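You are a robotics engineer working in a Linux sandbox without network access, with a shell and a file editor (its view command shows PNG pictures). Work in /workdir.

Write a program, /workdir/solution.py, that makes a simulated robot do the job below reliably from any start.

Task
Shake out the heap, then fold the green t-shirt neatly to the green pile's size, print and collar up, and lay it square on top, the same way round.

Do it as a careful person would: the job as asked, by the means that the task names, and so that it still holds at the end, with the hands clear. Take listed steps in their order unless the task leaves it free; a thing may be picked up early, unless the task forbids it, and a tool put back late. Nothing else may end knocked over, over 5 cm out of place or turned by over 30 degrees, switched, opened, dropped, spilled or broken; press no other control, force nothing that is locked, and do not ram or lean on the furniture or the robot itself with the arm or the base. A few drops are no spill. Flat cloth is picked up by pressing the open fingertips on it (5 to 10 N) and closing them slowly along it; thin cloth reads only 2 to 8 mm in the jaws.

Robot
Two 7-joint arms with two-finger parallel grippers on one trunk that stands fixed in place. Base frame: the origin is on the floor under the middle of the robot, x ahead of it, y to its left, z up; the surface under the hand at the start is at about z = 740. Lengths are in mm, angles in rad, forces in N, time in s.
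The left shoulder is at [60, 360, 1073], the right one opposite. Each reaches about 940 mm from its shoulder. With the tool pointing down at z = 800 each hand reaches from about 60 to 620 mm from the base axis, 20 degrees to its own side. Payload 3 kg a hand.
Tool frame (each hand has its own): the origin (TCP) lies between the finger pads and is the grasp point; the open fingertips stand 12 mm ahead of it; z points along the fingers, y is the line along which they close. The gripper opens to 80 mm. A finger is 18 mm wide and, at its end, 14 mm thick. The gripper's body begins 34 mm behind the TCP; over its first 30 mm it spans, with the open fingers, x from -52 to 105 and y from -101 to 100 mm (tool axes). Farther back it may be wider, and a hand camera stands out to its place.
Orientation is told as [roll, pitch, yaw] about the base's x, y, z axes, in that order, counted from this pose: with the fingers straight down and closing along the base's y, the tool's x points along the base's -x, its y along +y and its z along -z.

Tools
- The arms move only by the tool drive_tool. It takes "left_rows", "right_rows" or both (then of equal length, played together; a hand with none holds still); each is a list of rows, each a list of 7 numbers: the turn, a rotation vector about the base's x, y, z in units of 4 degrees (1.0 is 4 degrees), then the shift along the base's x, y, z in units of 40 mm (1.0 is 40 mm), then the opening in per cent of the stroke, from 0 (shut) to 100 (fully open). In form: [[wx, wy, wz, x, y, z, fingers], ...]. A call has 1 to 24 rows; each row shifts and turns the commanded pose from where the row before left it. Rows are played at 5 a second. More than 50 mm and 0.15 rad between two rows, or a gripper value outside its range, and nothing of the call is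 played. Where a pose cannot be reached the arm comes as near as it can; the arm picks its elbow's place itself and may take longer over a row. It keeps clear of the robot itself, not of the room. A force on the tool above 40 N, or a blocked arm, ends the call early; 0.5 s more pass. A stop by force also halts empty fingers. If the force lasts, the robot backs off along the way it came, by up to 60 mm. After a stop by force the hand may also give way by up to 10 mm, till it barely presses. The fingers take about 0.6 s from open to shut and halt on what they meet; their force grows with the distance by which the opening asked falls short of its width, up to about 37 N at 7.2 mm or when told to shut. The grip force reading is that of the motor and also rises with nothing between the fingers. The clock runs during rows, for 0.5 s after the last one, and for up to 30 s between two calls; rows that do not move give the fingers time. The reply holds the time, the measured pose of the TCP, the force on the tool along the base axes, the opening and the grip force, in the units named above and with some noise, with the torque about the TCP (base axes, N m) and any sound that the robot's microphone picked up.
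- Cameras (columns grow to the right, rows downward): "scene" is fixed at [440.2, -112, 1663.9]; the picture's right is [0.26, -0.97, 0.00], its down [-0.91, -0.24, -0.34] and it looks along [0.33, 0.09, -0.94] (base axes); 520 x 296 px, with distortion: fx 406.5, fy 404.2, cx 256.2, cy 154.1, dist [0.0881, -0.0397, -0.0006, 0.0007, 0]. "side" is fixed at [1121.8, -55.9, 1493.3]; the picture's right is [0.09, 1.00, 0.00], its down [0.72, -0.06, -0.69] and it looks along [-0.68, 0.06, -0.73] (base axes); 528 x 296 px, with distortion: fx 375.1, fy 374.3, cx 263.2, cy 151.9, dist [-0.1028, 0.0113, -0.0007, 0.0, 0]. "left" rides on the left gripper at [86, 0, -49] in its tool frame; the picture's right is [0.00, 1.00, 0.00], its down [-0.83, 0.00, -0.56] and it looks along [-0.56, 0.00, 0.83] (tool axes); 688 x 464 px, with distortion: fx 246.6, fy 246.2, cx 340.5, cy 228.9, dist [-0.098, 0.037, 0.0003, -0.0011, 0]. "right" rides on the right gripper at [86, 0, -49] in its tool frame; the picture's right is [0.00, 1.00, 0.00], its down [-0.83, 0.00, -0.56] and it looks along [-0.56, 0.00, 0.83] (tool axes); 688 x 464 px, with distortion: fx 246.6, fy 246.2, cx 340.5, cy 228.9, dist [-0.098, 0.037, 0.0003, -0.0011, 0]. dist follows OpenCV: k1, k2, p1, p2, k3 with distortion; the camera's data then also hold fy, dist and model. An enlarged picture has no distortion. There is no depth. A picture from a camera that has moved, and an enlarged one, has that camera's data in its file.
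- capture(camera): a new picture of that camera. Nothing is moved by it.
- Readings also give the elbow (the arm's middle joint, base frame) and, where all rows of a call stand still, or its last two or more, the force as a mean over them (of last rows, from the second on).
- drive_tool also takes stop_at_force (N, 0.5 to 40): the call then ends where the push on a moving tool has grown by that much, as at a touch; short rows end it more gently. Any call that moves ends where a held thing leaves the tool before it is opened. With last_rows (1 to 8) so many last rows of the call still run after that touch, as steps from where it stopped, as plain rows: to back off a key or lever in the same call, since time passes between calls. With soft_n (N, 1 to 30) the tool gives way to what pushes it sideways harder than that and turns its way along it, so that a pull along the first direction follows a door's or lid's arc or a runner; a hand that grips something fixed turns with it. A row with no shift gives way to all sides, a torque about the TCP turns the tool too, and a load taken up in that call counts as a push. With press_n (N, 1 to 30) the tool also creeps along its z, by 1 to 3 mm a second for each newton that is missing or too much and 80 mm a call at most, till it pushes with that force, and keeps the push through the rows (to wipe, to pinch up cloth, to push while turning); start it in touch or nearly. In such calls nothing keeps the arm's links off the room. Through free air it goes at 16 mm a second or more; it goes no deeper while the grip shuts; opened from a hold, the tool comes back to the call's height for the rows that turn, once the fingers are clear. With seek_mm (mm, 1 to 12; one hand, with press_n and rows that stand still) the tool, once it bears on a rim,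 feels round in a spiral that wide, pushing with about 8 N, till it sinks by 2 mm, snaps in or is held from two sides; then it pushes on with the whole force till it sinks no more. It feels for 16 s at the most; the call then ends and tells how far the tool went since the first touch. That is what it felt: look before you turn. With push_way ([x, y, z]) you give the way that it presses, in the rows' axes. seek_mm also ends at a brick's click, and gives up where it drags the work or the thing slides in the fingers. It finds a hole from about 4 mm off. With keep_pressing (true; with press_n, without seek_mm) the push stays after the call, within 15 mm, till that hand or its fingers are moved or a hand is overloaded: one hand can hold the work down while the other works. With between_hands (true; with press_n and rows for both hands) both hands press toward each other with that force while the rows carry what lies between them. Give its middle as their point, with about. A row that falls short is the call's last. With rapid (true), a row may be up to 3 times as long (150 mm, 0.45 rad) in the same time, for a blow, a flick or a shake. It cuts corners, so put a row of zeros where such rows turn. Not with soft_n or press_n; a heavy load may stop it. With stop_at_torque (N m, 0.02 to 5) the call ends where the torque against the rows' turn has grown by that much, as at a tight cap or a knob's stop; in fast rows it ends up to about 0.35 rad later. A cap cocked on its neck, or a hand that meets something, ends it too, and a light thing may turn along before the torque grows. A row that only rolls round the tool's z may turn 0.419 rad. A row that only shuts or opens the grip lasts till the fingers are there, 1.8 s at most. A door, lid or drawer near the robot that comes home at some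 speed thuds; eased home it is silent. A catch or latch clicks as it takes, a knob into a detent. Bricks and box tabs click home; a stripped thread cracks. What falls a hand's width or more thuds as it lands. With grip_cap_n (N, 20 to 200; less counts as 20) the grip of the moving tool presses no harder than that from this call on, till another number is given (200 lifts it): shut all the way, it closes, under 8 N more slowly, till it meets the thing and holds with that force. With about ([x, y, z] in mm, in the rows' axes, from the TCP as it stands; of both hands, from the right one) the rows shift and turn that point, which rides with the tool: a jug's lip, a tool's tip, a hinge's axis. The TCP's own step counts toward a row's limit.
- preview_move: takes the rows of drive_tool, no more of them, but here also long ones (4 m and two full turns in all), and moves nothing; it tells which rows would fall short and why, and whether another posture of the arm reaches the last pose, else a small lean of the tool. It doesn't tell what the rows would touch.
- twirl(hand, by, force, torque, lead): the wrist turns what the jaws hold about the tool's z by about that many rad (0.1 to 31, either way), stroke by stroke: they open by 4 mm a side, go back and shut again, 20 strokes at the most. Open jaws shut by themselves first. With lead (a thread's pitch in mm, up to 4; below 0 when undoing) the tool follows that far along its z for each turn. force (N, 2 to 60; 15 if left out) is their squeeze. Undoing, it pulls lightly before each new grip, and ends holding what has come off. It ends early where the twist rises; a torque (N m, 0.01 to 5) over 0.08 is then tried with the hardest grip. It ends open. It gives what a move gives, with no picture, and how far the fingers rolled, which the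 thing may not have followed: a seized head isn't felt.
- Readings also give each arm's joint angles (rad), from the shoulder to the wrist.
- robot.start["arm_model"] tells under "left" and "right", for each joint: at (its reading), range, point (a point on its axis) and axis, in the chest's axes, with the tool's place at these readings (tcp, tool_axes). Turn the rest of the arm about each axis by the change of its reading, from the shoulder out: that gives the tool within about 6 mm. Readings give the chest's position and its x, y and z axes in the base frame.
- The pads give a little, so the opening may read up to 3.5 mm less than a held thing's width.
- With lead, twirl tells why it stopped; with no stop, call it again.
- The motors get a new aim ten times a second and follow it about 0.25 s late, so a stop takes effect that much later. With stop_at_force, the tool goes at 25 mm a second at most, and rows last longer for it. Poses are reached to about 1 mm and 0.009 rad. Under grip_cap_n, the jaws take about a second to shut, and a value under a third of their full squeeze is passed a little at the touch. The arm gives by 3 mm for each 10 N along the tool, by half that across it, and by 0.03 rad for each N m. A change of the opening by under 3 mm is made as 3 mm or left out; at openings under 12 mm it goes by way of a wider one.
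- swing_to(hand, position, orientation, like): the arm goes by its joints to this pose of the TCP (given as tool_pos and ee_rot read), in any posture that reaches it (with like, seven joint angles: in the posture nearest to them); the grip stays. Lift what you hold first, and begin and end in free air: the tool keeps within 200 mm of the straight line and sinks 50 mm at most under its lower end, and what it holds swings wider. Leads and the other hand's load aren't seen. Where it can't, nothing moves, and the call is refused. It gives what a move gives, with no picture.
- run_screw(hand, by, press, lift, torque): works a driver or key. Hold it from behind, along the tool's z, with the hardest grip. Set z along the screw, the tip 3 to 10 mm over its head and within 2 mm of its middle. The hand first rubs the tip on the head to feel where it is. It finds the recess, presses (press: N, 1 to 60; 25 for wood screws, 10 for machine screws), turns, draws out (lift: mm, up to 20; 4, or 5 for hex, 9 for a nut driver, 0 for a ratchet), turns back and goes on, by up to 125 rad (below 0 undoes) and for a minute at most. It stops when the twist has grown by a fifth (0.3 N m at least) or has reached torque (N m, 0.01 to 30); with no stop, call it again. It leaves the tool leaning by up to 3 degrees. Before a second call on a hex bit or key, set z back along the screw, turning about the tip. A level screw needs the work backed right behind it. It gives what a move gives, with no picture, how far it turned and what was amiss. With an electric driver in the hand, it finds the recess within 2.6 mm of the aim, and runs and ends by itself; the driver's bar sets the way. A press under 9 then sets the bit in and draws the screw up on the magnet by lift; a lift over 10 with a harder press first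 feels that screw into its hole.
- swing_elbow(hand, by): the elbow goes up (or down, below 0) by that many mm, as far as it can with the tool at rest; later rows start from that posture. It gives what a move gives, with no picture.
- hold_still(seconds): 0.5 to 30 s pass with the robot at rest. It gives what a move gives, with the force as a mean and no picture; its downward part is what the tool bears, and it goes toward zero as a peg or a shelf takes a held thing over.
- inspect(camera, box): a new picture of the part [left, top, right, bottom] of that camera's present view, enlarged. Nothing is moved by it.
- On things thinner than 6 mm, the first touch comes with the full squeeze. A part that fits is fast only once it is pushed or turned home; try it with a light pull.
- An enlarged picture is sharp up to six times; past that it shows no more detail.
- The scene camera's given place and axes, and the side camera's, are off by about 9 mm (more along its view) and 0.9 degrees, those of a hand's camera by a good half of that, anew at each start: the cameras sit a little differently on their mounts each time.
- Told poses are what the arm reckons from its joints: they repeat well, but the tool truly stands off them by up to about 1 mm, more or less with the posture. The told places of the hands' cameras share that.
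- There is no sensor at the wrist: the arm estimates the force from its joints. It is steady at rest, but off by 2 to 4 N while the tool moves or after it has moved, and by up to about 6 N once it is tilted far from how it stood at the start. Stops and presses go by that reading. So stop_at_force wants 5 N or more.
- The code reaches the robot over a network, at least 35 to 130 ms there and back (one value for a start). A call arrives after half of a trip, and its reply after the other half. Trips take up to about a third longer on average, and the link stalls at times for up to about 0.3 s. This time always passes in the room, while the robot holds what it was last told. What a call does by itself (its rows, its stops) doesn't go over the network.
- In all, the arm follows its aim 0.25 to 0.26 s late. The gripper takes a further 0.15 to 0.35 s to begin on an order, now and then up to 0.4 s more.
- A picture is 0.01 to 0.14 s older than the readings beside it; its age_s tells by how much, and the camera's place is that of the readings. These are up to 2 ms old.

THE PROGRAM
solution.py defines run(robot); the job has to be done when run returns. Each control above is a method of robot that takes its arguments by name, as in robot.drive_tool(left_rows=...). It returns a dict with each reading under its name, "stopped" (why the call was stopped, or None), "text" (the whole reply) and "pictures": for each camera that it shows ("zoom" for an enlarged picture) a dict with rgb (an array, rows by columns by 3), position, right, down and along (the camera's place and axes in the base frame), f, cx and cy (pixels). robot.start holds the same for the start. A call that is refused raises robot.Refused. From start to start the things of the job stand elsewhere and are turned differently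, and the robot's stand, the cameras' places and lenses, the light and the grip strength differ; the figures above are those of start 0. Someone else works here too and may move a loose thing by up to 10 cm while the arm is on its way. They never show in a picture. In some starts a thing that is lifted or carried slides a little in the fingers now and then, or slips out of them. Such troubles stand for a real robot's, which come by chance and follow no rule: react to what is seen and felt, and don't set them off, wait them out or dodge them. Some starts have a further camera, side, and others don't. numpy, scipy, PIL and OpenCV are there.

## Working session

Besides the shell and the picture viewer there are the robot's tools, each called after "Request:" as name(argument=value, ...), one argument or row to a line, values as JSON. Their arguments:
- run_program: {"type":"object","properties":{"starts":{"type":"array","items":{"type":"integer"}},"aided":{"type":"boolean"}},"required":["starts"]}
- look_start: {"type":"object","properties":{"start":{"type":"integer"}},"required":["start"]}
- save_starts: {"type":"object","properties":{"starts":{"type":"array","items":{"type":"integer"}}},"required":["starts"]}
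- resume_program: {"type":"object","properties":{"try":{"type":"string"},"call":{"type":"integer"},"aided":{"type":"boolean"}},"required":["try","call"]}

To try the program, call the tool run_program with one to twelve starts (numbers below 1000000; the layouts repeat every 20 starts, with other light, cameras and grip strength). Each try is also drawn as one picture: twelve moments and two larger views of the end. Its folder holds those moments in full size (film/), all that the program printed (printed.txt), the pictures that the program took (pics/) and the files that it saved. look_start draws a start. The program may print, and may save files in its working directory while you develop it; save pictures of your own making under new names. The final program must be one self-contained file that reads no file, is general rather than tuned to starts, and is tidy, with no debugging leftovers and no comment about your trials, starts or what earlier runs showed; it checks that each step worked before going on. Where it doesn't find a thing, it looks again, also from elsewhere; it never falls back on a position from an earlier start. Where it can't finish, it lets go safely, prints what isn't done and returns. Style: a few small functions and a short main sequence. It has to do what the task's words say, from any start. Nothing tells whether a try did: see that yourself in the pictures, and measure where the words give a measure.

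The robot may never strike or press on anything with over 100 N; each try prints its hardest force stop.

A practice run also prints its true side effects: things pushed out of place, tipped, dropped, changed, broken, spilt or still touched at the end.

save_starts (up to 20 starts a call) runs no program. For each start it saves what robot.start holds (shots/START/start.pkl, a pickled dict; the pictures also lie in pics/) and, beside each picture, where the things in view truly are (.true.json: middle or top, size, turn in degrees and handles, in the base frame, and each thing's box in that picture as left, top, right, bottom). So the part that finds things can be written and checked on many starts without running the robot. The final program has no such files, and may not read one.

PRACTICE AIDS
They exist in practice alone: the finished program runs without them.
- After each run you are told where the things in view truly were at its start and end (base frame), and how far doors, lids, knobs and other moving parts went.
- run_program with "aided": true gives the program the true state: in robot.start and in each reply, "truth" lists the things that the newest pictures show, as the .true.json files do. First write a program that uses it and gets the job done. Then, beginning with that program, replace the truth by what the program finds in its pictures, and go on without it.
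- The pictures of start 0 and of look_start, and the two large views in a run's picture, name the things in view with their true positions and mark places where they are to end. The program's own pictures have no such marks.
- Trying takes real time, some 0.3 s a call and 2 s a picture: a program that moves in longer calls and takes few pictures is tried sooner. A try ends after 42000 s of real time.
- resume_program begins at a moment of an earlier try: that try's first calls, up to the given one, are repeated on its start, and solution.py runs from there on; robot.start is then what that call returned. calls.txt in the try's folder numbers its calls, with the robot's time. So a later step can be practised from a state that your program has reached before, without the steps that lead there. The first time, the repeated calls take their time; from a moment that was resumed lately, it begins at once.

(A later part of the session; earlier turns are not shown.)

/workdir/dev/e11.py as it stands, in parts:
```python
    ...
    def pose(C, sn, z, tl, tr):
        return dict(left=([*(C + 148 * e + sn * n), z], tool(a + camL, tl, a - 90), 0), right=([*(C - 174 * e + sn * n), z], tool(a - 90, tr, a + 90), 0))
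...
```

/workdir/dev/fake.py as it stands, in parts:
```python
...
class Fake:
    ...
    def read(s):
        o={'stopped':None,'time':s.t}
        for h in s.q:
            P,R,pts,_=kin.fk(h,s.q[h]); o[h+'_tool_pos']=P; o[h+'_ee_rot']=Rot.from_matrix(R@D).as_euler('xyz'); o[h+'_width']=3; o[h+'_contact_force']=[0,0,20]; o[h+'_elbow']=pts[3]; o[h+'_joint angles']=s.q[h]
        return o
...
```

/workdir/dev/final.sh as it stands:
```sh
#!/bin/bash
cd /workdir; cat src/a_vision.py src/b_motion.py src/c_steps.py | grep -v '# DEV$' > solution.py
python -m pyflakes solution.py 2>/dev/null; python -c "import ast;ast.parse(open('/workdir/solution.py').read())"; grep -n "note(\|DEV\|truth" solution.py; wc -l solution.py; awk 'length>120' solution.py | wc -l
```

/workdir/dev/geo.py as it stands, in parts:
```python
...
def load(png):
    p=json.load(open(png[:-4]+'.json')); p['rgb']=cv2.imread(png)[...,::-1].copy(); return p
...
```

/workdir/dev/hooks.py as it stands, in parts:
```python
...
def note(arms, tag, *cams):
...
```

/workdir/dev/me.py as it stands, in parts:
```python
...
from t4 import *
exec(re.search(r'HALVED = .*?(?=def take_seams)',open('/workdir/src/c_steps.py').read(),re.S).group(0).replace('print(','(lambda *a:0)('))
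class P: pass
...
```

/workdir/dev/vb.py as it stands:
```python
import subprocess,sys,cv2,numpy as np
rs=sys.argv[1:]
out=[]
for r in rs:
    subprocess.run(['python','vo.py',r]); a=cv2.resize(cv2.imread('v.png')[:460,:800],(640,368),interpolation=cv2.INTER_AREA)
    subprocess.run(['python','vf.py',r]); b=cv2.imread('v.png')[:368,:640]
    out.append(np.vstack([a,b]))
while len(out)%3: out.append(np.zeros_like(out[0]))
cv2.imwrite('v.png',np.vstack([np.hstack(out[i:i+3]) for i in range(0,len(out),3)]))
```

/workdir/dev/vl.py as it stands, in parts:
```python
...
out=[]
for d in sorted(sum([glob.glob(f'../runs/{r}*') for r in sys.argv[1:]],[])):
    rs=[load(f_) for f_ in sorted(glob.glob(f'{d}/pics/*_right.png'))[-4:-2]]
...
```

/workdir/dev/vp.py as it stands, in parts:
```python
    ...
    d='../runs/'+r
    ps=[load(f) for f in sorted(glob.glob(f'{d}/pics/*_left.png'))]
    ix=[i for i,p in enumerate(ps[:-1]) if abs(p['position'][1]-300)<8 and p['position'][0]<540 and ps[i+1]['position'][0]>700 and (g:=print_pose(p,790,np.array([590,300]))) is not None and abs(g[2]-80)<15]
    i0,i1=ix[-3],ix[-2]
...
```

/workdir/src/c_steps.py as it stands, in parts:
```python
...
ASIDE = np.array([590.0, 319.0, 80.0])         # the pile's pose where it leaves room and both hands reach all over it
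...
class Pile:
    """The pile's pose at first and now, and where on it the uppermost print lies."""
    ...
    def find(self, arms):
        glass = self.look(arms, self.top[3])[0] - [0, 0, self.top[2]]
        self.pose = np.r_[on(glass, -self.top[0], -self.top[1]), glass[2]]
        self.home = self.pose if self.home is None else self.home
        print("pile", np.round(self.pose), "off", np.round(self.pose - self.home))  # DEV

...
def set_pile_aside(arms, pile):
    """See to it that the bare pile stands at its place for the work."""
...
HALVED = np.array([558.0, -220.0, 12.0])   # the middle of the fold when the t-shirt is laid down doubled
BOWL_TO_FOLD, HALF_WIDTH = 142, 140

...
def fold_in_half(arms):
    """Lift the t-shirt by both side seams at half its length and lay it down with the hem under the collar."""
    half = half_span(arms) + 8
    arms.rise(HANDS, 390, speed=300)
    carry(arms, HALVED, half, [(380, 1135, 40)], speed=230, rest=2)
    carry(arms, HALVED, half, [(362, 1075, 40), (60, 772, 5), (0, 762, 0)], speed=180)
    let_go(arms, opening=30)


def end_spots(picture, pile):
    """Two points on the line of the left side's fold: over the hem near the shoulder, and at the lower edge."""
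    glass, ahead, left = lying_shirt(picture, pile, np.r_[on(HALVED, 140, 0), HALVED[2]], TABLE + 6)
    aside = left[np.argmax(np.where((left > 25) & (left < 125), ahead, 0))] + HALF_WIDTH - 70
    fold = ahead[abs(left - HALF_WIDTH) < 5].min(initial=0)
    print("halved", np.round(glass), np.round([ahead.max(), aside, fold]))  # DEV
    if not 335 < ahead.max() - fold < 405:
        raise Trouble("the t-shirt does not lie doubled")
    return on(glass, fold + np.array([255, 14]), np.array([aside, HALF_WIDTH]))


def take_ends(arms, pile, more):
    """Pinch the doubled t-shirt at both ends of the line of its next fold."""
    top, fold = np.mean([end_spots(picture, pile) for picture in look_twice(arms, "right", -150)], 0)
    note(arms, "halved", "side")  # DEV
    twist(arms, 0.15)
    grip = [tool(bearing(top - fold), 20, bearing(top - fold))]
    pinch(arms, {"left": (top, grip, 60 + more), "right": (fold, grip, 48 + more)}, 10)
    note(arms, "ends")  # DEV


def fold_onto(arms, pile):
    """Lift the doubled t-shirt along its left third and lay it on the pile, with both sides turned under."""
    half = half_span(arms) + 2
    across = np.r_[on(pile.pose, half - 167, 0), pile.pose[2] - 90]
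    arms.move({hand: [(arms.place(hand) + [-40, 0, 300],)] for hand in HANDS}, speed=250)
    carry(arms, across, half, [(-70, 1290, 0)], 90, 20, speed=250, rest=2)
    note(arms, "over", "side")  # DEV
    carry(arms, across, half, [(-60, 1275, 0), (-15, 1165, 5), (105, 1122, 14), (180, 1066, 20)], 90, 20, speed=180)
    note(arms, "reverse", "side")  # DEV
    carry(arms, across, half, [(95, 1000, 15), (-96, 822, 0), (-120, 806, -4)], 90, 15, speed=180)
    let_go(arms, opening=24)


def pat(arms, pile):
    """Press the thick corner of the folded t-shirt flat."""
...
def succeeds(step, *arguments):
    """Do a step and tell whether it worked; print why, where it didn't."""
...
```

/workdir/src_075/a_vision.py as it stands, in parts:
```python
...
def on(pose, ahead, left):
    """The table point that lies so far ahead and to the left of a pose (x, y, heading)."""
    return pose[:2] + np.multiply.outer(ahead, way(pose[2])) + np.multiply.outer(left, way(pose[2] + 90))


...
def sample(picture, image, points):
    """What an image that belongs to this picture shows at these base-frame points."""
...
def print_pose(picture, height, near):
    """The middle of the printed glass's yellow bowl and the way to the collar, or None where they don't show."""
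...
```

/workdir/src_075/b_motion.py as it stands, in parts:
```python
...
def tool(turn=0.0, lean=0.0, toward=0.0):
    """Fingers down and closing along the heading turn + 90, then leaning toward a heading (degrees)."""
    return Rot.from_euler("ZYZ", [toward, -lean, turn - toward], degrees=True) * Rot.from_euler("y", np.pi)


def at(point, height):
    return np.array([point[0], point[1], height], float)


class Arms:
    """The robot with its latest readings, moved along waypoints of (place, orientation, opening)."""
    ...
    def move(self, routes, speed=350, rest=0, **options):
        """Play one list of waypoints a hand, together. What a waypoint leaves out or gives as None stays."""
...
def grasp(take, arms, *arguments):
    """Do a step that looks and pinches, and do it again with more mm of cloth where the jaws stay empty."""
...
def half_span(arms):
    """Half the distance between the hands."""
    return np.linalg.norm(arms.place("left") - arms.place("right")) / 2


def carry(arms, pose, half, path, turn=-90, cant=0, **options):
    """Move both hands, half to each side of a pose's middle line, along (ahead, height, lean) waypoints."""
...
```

View /workdir/dev/v.png

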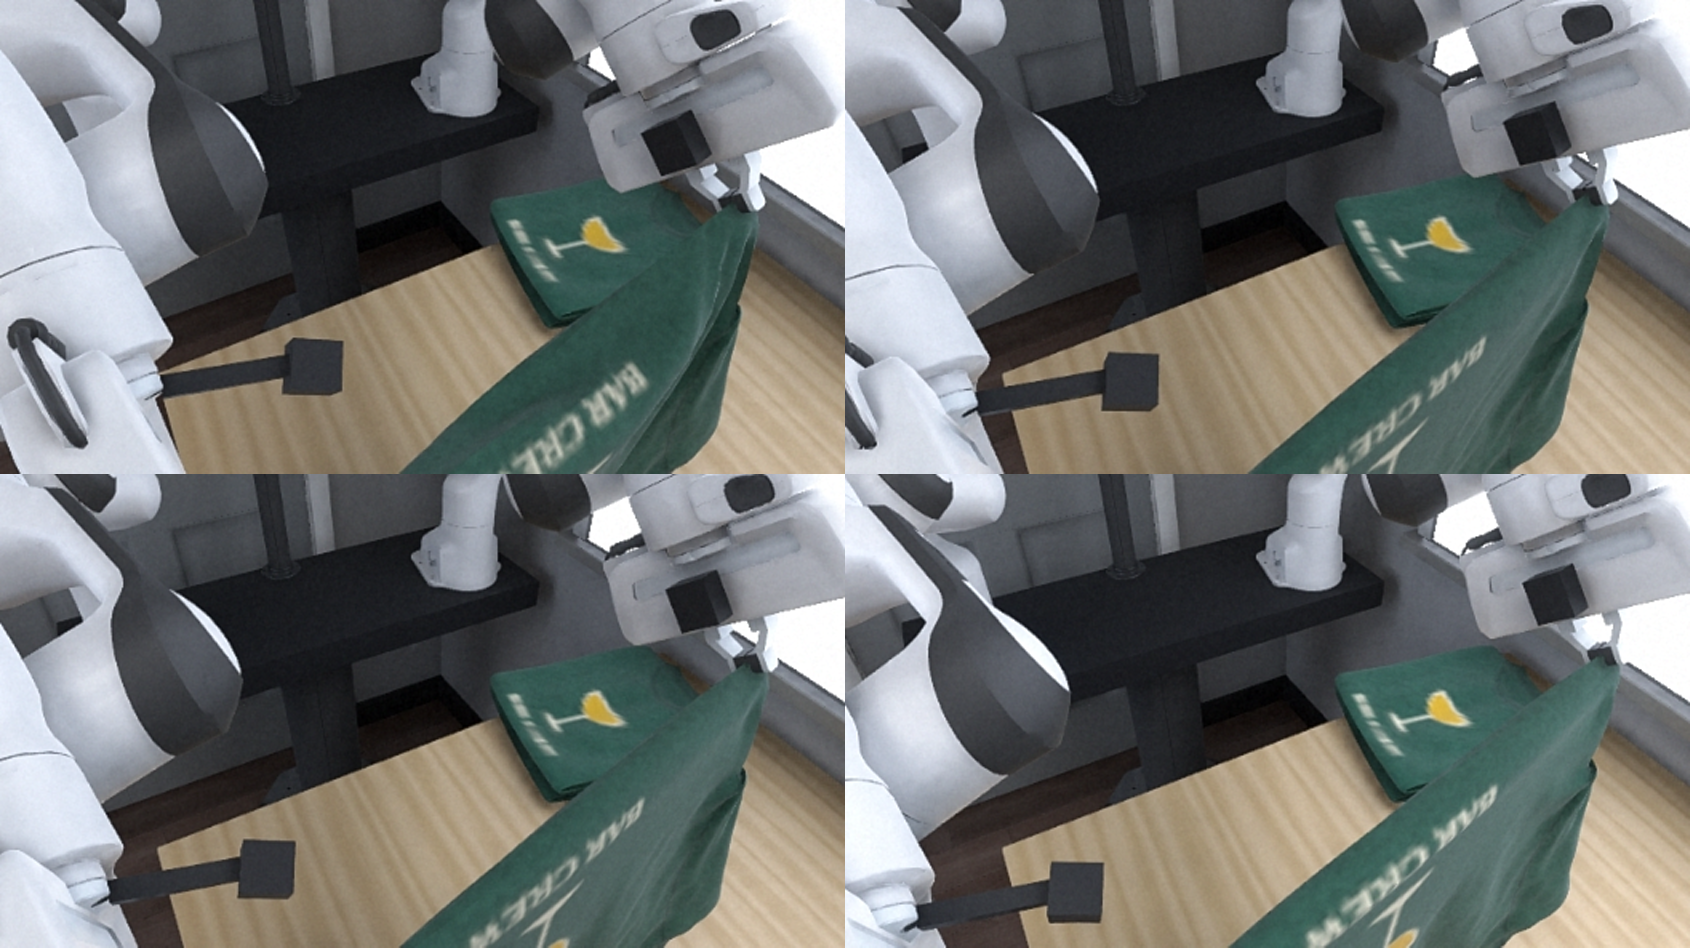

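```bash
cd /workdir && python - <<'EOF'
p='src/c_steps.py'; s=open(p).read()
s=s.replace("    half = half_span(arms) + 8\n","    half = max(half_span(arms) + 8, 234)\n")
s=s.replace("""    across = np.r_[on(pile.pose, half - 167, 0), pile.pose[2] - 90]
""","""    first, last = (np.r_[on(pile.pose, half - back, 0), pile.pose[2] - 90] for back in (177, 167))
""")
s=s.replace("carry(arms, across, half, [(-70, 1290, 0)]","carry(arms, first, half, [(-70, 1290, 0)]")
s=s.replace("carry(arms, across, half, [(-60, 1275, 0)","carry(arms, first, half, [(-60, 1275, 0)")
s=s.replace("carry(arms, across, half, [(95, 1000, 15)","carry(arms, last, half, [(95, 1000, 15)")
open(p,'w').write(s)
EOF
cat > dev/r1.py <<'EOF'


def run(robot):
    arms, pile = Arms(robot), Pile()
    pile.pose = pile.home = ASIDE
    if robot.start["time"] < 160:
        grasp(take_seams, arms, pile)
        fold_in_half(arms)
    set_pile_aside(arms, pile)
    grasp(take_ends, arms, pile)
    fold_onto(arms, pile)
    arms.move({"left": [(at((590, 300), 1200), tool(0, -5))]})
    note(arms, "unpatted", "side", "left")
    pat(arms, pile)
    succeeds(check_fold, arms, pile)
    pile.find(arms)
    print(" " * 2200)
EOF
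bash dev/mk.sh src/a_vision.py src/b_motion.py src/c_steps.py dev/hooks.py dev/r1.py
```

```text
(no output)
```

Request:
resume_program(
  try="075_start204",
  call=71,
)

```text
start 204: the program ran to its end; ended at 247 s after 61 calls; force stops 0; side effects: staff pile was pushed out of place; picture: runs/077_start204/film.png
truly, at the start (base frame, mm): green t-shirt middle [682.0, -187.0, 784.0], its own corners (two of the hem, then the upper outer ends) [[588.0, -195.0, 743.0], [692.0, -169.0, 742.0], [601.0, -313.0, 752.0], [613.0, -128.0, 741.0]], the middle of its top edge [791.0, -219.0, 744.0], 12% lying open; folded green t-shirt middle [788.0, 292.0, 769.0], turned -103.0 degrees; folded green t-shirt middle [789.0, 286.0, 749.0], turned -105.0 degrees
truly, at the end (base frame, mm): green t-shirt middle [589.0, 318.0, 794.0], its own corners (two of the hem, then the upper outer ends) [[620.0, 423.0, 790.0], [665.0, 435.0, 783.0], [552.0, 365.0, 780.0], [636.0, 355.0, 794.0]], the middle of its top edge [633.0, 499.0, 781.0], 28% lying open
wist -0.16 t=197.7 w 80.0 79.4 el 341
ends t=208.1 w 6.3 2.5 el 189
over t=214.2 w 5.9 2.5 el 359
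reverse t=217.0 w 5.9 2.5 el 350
unpatted t=224.7 w 23.9 24.3 el 353
top [-14.   1.   2. 807.] reach [ 188. -183.  153. -136.]
folded t=240.4 w 79.8 79.6 el 352
pile [592. 322.  78.] off [ 2.  3. -2.]
```

Request:
resume_program(
  try="075_start202",
  call=87,
)

```text
start 202: the program ran to its end; ended at 240 s after 46 calls; force stops 0; side effects: staff pile was pushed out of place; picture: runs/078_start202/film.png
truly, at the start (base frame, mm): green t-shirt middle [698.0, -233.0, 784.0], its own corners (two of the hem, then the upper outer ends) [[792.0, -225.0, 743.0], [688.0, -251.0, 742.0], [779.0, -108.0, 752.0], [767.0, -292.0, 741.0]], the middle of its top edge [589.0, -201.0, 744.0], 12% lying open; folded green t-shirt middle [768.0, 250.0, 769.0], turned -72.0 degrees; folded green t-shirt middle [772.0, 243.0, 749.0], turned -75.0 degrees
truly, at the end (base frame, mm): green t-shirt middle [589.0, 307.0, 792.0], its own corners (two of the hem, then the upper outer ends) [[589.0, 448.0, 782.0], [638.0, 424.0, 781.0], [569.0, 366.0, 786.0], [642.0, 343.0, 797.0]], the middle of its top edge [628.0, 488.0, 781.0], 28% lying open
wist -0.15 t=190.1 w 80.1 80.1 el 341
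ends t=199.0 w 7.0 4.7 el 192
over t=206.6 w 6.5 4.2 el 359
reverse t=209.7 w 6.5 3.9 el 351
unpatted t=217.6 w 23.4 23.9 el 353
top [-29.   2.   3. 807.] reach [ 182. -191.  146. -133.]
folded t=233.4 w 80.1 80.1 el 352
pile [596. 319.  80.] off [ 6.  0. -0.]
```

Request:
resume_program(
  try="075_start201",
  call=86,
)

```text
start 201: the program ran to its end; ended at 240 s after 45 calls; force stops 0; side effects: staff pile was pushed out of place; picture: runs/079_start201/film.png
truly, at the start (base frame, mm): green t-shirt middle [698.0, -233.0, 784.0], its own corners (two of the hem, then the upper outer ends) [[792.0, -225.0, 743.0], [688.0, -251.0, 742.0], [779.0, -108.0, 752.0], [767.0, -292.0, 741.0]], the middle of its top edge [589.0, -201.0, 744.0], 12% lying open; folded green t-shirt middle [781.0, 319.0, 769.0], turned -96.0 degrees; folded green t-shirt middle [785.0, 306.0, 749.0], turned -98.0 degrees
truly, at the end (base frame, mm): green t-shirt middle [591.0, 313.0, 792.0], its own corners (two of the hem, then the upper outer ends) [[614.0, 445.0, 782.0], [669.0, 441.0, 780.0], [566.0, 379.0, 780.0], [650.0, 348.0, 788.0]], the middle of its top edge [634.0, 484.0, 781.0], 27% lying open
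wist -0.14 t=188.1 w 79.7 79.7 el 340
ends t=198.3 w 6.8 2.6 el 191
over t=204.1 w 6.5 2.6 el 369
reverse t=207.0 w 6.5 2.6 el 340
unpatted t=216.4 w 23.6 24.5 el 354
top [-33.   1.   4. 807.] reach [ 180. -184.  150. -135.]
folded t=233.8 w 80.1 79.6 el 353
pile [599. 324.  76.] off [ 9.  5. -4.]
```

```bash
cd /workdir/dev && grep -hE "^(halved \[|flat \[|top)" ../runs/07[789]*/printed.txt; cat > vr.py <<'EOF'
"""Resumed tries: unpatted view, the two check views and the side view."""
import cv2,numpy as np,glob,sys,re
from t4 import *
rows=[]
for d in sorted(sum([glob.glob(f'../runs/{r}*') for r in sys.argv[1:]],[])):
    ps=[load(f) for f in sorted(glob.glob(f'{d}/pics/*_left.png'))]
    g=np.mean([print_pose(ps[k],777,np.array([590,300])) for k in (-7,-6)],0); c=np.r_[on(g,38,0),g[2]]
    A,L=np.mgrid[225:-225:-1.,190:-190:-1.]
    a=[]
    for k in (-5,-4,-3):
        im=np.uint8(sample(ps[k],ps[k]['rgb'],np.dstack([on(c,A,L),np.full(A.shape,792)])))[...,::-1].copy()
        cv2.rectangle(im,(47,39),(333,411),(0,0,200),1); a.append(im)
    cv2.putText(a[0],d[8:],(3,14),0,0.5,(0,0,180),1)
    fs=sorted(glob.glob(f'{d}/pics/*_side.png'))
    if fs:
        p=load(fs[-1]); v=np.r_[c[:2],790]-p['position']; u=p['cx']+p['f']*(v@p['right'])/(v@p['along']); w=p['cy']+p['f']*(v@p['down'])/(v@p['along'])
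        a.append(cv2.resize(cv2.getRectSubPix(p['rgb'][...,::-1].copy(),(200,150),(float(u),float(w))),(600,450),interpolation=cv2.INTER_CUBIC))
    else: a.append(np.zeros((450,600,3),np.uint8))
    rows.append(np.hstack(a))
cv2.imwrite('v.png',np.uint8(np.clip(1.4*np.vstack(rows),0,255)))
EOF
python vr.py 077 078 079
```

```text
flat [ 757. -146.    3.] [ 240. -212.  214.]
flat [ 749. -152.    3.] [ 239. -212.  197.]
halved [ 705. -210.    8.] [ 210.  150. -162.]
halved [ 695. -215.    8.] [ 211.  149. -163.]
top [-14.   1.   2. 807.] reach [ 188. -183.  153. -136.]
halved [ 688. -199.   11.] [ 218.  139. -145.]
halved [ 691. -198.   13.] [ 219.  132. -140.]
top [-29.   2.   3. 807.] reach [ 182. -191.  146. -133.]
halved [ 691. -212.   11.] [ 210.  143. -140.]
halved [ 681. -200.   11.] [ 215.  141. -140.]
top [-33.   1.   4. 807.] reach [ 180. -184.  150. -135.]
```

View /workdir/dev/v.png

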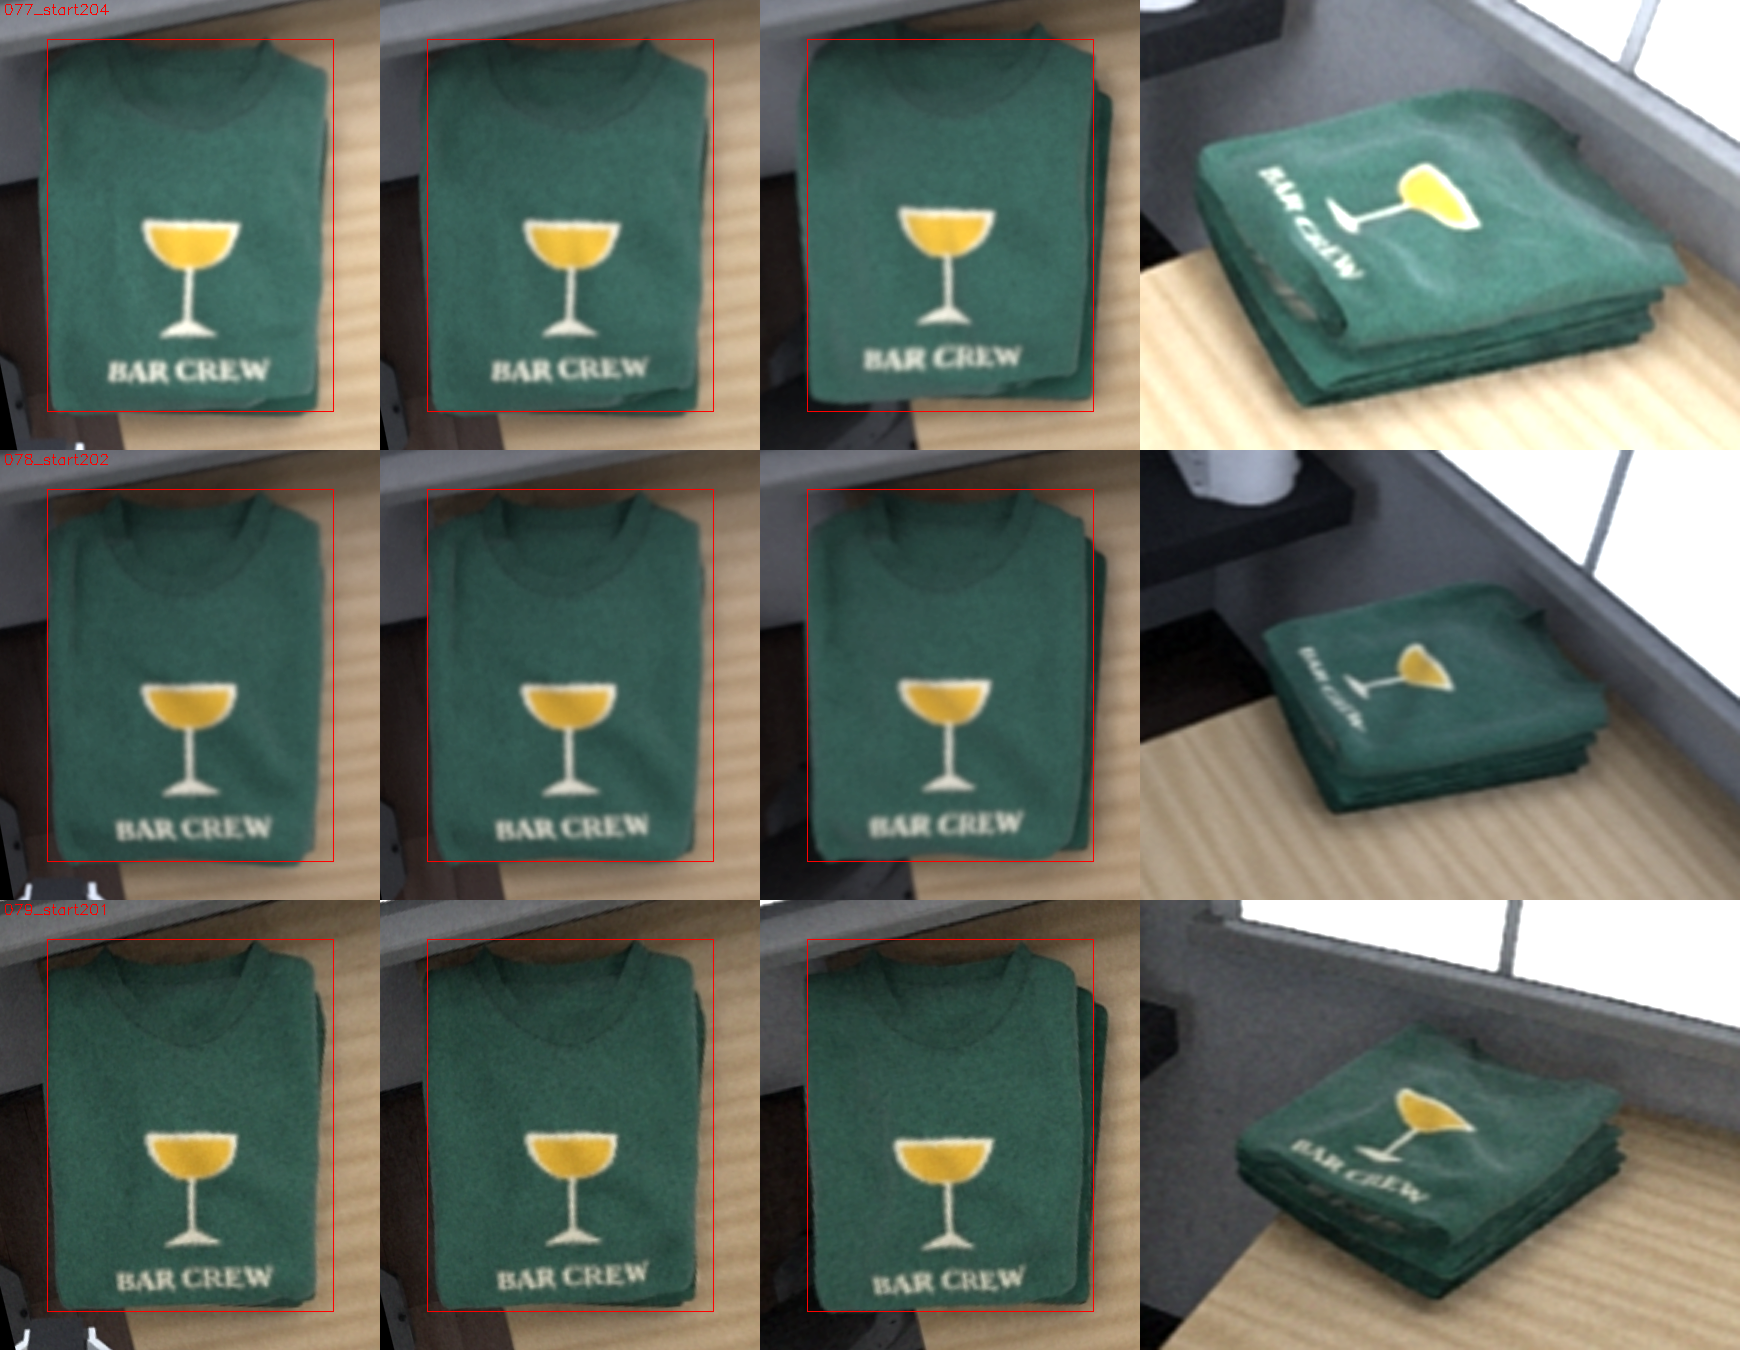

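```bash
cd /workdir && python - <<'EOF'
p='src/c_steps.py'; s=open(p).read()
def rep(a,b):
    global s
    assert s.count(a)==1,a
    s=s.replace(a,b)
rep("BOWL_TO_FOLD, HALF_WIDTH = 142, 140","BOWL_TO_FOLD, BOWL_TO_COLLAR, HALF_WIDTH = 142, 217, 140")
rep('''"""Two points on the line of the left side's fold: over the hem near the shoulder, and at the lower edge."""''',
    '''"""Points on the line of the left side's fold: over the hem, at the lower edge, and at half the length."""''')
rep("    return on(glass, fold + np.array([255, 14]), np.array([aside, HALF_WIDTH]))",
    "    return on(glass, np.r_[fold + 255, fold + 14, (fold + BOWL_TO_COLLAR) / 2], np.r_[aside, HALF_WIDTH, HALF_WIDTH])")
rep('''"""Pinch the doubled t-shirt at both ends of the line of its next fold."""
    top, fold = np.mean''','''"""Pinch the doubled t-shirt at both ends of its next fold; returns how far below its middle the lower hand is."""
    top, fold, middle = np.mean''')
rep('''    note(arms, "ends")  # DEV
''','''    note(arms, "ends")  # DEV
    return np.linalg.norm(middle - fold)
''')
rep("def fold_onto(arms, pile):","def fold_onto(arms, pile, below):")
rep("half - back, 0), pile.pose[2] - 90] for back in (177, 167))","half - below - back, 0), pile.pose[2] - 90] for back in (12, 2))")
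rep('''    grasp(take_ends, arms, pile)
    fold_onto(arms, pile)
''','''    below = grasp(take_ends, arms, pile)
    fold_onto(arms, pile, below)
''')
open(p,'w').write(s)
EOF
bash dev/final.sh; rm -rf src_080; cp -r src src_080
```

```text
742 solution.py
0
```

Request:
run_program(
  starts=[206,207,208,209,210,211],
)

```text
start 206: the program ran to its end; ended at 320 s after 164 calls; force stops 0; side effects: none; picture: runs/080_start206/film.png
truly, at the start (base frame, mm): green t-shirt middle [698.0, -233.0, 784.0], its own corners (two of the hem, then the upper outer ends) [[792.0, -225.0, 743.0], [688.0, -251.0, 742.0], [779.0, -108.0, 752.0], [767.0, -292.0, 741.0]], the middle of its top edge [589.0, -201.0, 744.0], 12% lying open; folded green t-shirt middle [787.0, 329.0, 769.0], turned -93.0 degrees; folded green t-shirt middle [792.0, 316.0, 749.0], turned -96.0 degrees
truly, at the end (base frame, mm): green t-shirt middle [772.0, 335.0, 790.0], its own corners (two of the hem, then the upper outer ends) [[891.0, 365.0, 781.0], [912.0, 304.0, 781.0], [806.0, 394.0, 780.0], [841.0, 291.0, 788.0]], the middle of its top edge [958.0, 356.0, 781.0], 29% lying open

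start 207: the program ran to its end; ended at 282 s after 149 calls; force stops 0; side effects: none; picture: runs/080_start207/film.png
truly, at the start (base frame, mm): green t-shirt middle [682.0, -187.0, 784.0], its own corners (two of the hem, then the upper outer ends) [[588.0, -195.0, 743.0], [692.0, -169.0, 742.0], [601.0, -313.0, 752.0], [613.0, -128.0, 741.0]], the middle of its top edge [791.0, -219.0, 744.0], 12% lying open
truly, at the end (base frame, mm): green t-shirt middle [798.0, 303.0, 793.0], its own corners (two of the hem, then the upper outer ends) [[899.0, 338.0, 793.0], [938.0, 263.0, 786.0], [845.0, 347.0, 780.0], [851.0, 269.0, 792.0]], the middle of its top edge [985.0, 329.0, 781.0], 28% lying open

start 208: the program ran to its end; ended at 301 s after 161 calls; force stops 0; side effects: none; picture: runs/080_start208/film.png
truly, at the start (base frame, mm): green t-shirt middle [698.0, -232.0, 784.0], its own corners (two of the hem, then the upper outer ends) [[792.0, -225.0, 743.0], [688.0, -251.0, 742.0], [779.0, -107.0, 752.0], [767.0, -292.0, 741.0]], the middle of its top edge [589.0, -201.0, 744.0], 12% lying open; folded green t-shirt middle [740.0, 299.0, 769.0], turned -91.0 degrees; folded green t-shirt middle [746.0, 289.0, 749.0], turned -93.0 degrees
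truly, at the end (base frame, mm): green t-shirt middle [720.0, 309.0, 790.0], its own corners (two of the hem, then the upper outer ends) [[853.0, 384.0, 781.0], [840.0, 316.0, 786.0], [760.0, 359.0, 780.0], [797.0, 277.0, 789.0]], the middle of its top edge [904.0, 341.0, 781.0], 28% lying open

start 209: the program ran to its end; ended at 290 s after 149 calls; force stops 0; side effects: none; picture: runs/080_start209/film.png
truly, at the start (base frame, mm): green t-shirt middle [682.0, -188.0, 784.0], its own corners (two of the hem, then the upper outer ends) [[588.0, -195.0, 743.0], [692.0, -169.0, 742.0], [601.0, -313.0, 752.0], [613.0, -128.0, 741.0]], the middle of its top edge [791.0, -219.0, 744.0], 12% lying open; folded green t-shirt middle [735.0, 323.0, 769.0], turned -97.0 degrees; folded green t-shirt middle [738.0, 312.0, 749.0], turned -100.0 degrees
truly, at the end (base frame, mm): green t-shirt middle [724.0, 342.0, 792.0], its own corners (two of the hem, then the upper outer ends) [[856.0, 395.0, 781.0], [857.0, 344.0, 780.0], [768.0, 405.0, 780.0], [779.0, 293.0, 797.0]], the middle of its top edge [910.0, 370.0, 781.0], 28% lying open

start 210: the program ran to its end; ended at 284 s after 149 calls; force stops 0; side effects: none; picture: runs/080_start210/film.png
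truly, at the start (base frame, mm): green t-shirt middle [698.0, -233.0, 784.0], its own corners (two of the hem, then the upper outer ends) [[792.0, -225.0, 743.0], [688.0, -251.0, 742.0], [779.0, -108.0, 752.0], [767.0, -292.0, 741.0]], the middle of its top edge [589.0, -201.0, 744.0], 12% lying open; folded green t-shirt middle [742.0, 262.0, 769.0], turned -80.0 degrees; folded green t-shirt middle [747.0, 264.0, 749.0], turned -83.0 degrees
truly, at the end (base frame, mm): green t-shirt middle [726.0, 266.0, 791.0], its own corners (two of the hem, then the upper outer ends) [[844.0, 343.0, 781.0], [874.0, 286.0, 780.0], [752.0, 318.0, 780.0], [787.0, 249.0, 790.0]], the middle of its top edge [900.0, 336.0, 781.0], 28% lying open

start 211: the program ran to its end; ended at 325 s after 165 calls; force stops 0; side effects: none; picture: runs/080_start211/film.png
truly, at the start (base frame, mm): green t-shirt middle [682.0, -188.0, 784.0], its own corners (two of the hem, then the upper outer ends) [[588.0, -195.0, 743.0], [692.0, -169.0, 742.0], [601.0, -313.0, 752.0], [613.0, -128.0, 741.0]], the middle of its top edge [791.0, -219.0, 744.0], 12% lying open; folded green t-shirt middle [781.0, 270.0, 769.0], turned -109.0 degrees
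truly, at the end (base frame, mm): green t-shirt middle [777.0, 287.0, 791.0], its own corners (two of the hem, then the upper outer ends) [[913.0, 292.0, 781.0], [908.0, 241.0, 781.0], [826.0, 341.0, 780.0], [829.0, 260.0, 785.0]], the middle of its top edge [966.0, 278.0, 781.0], 28% lying open
```

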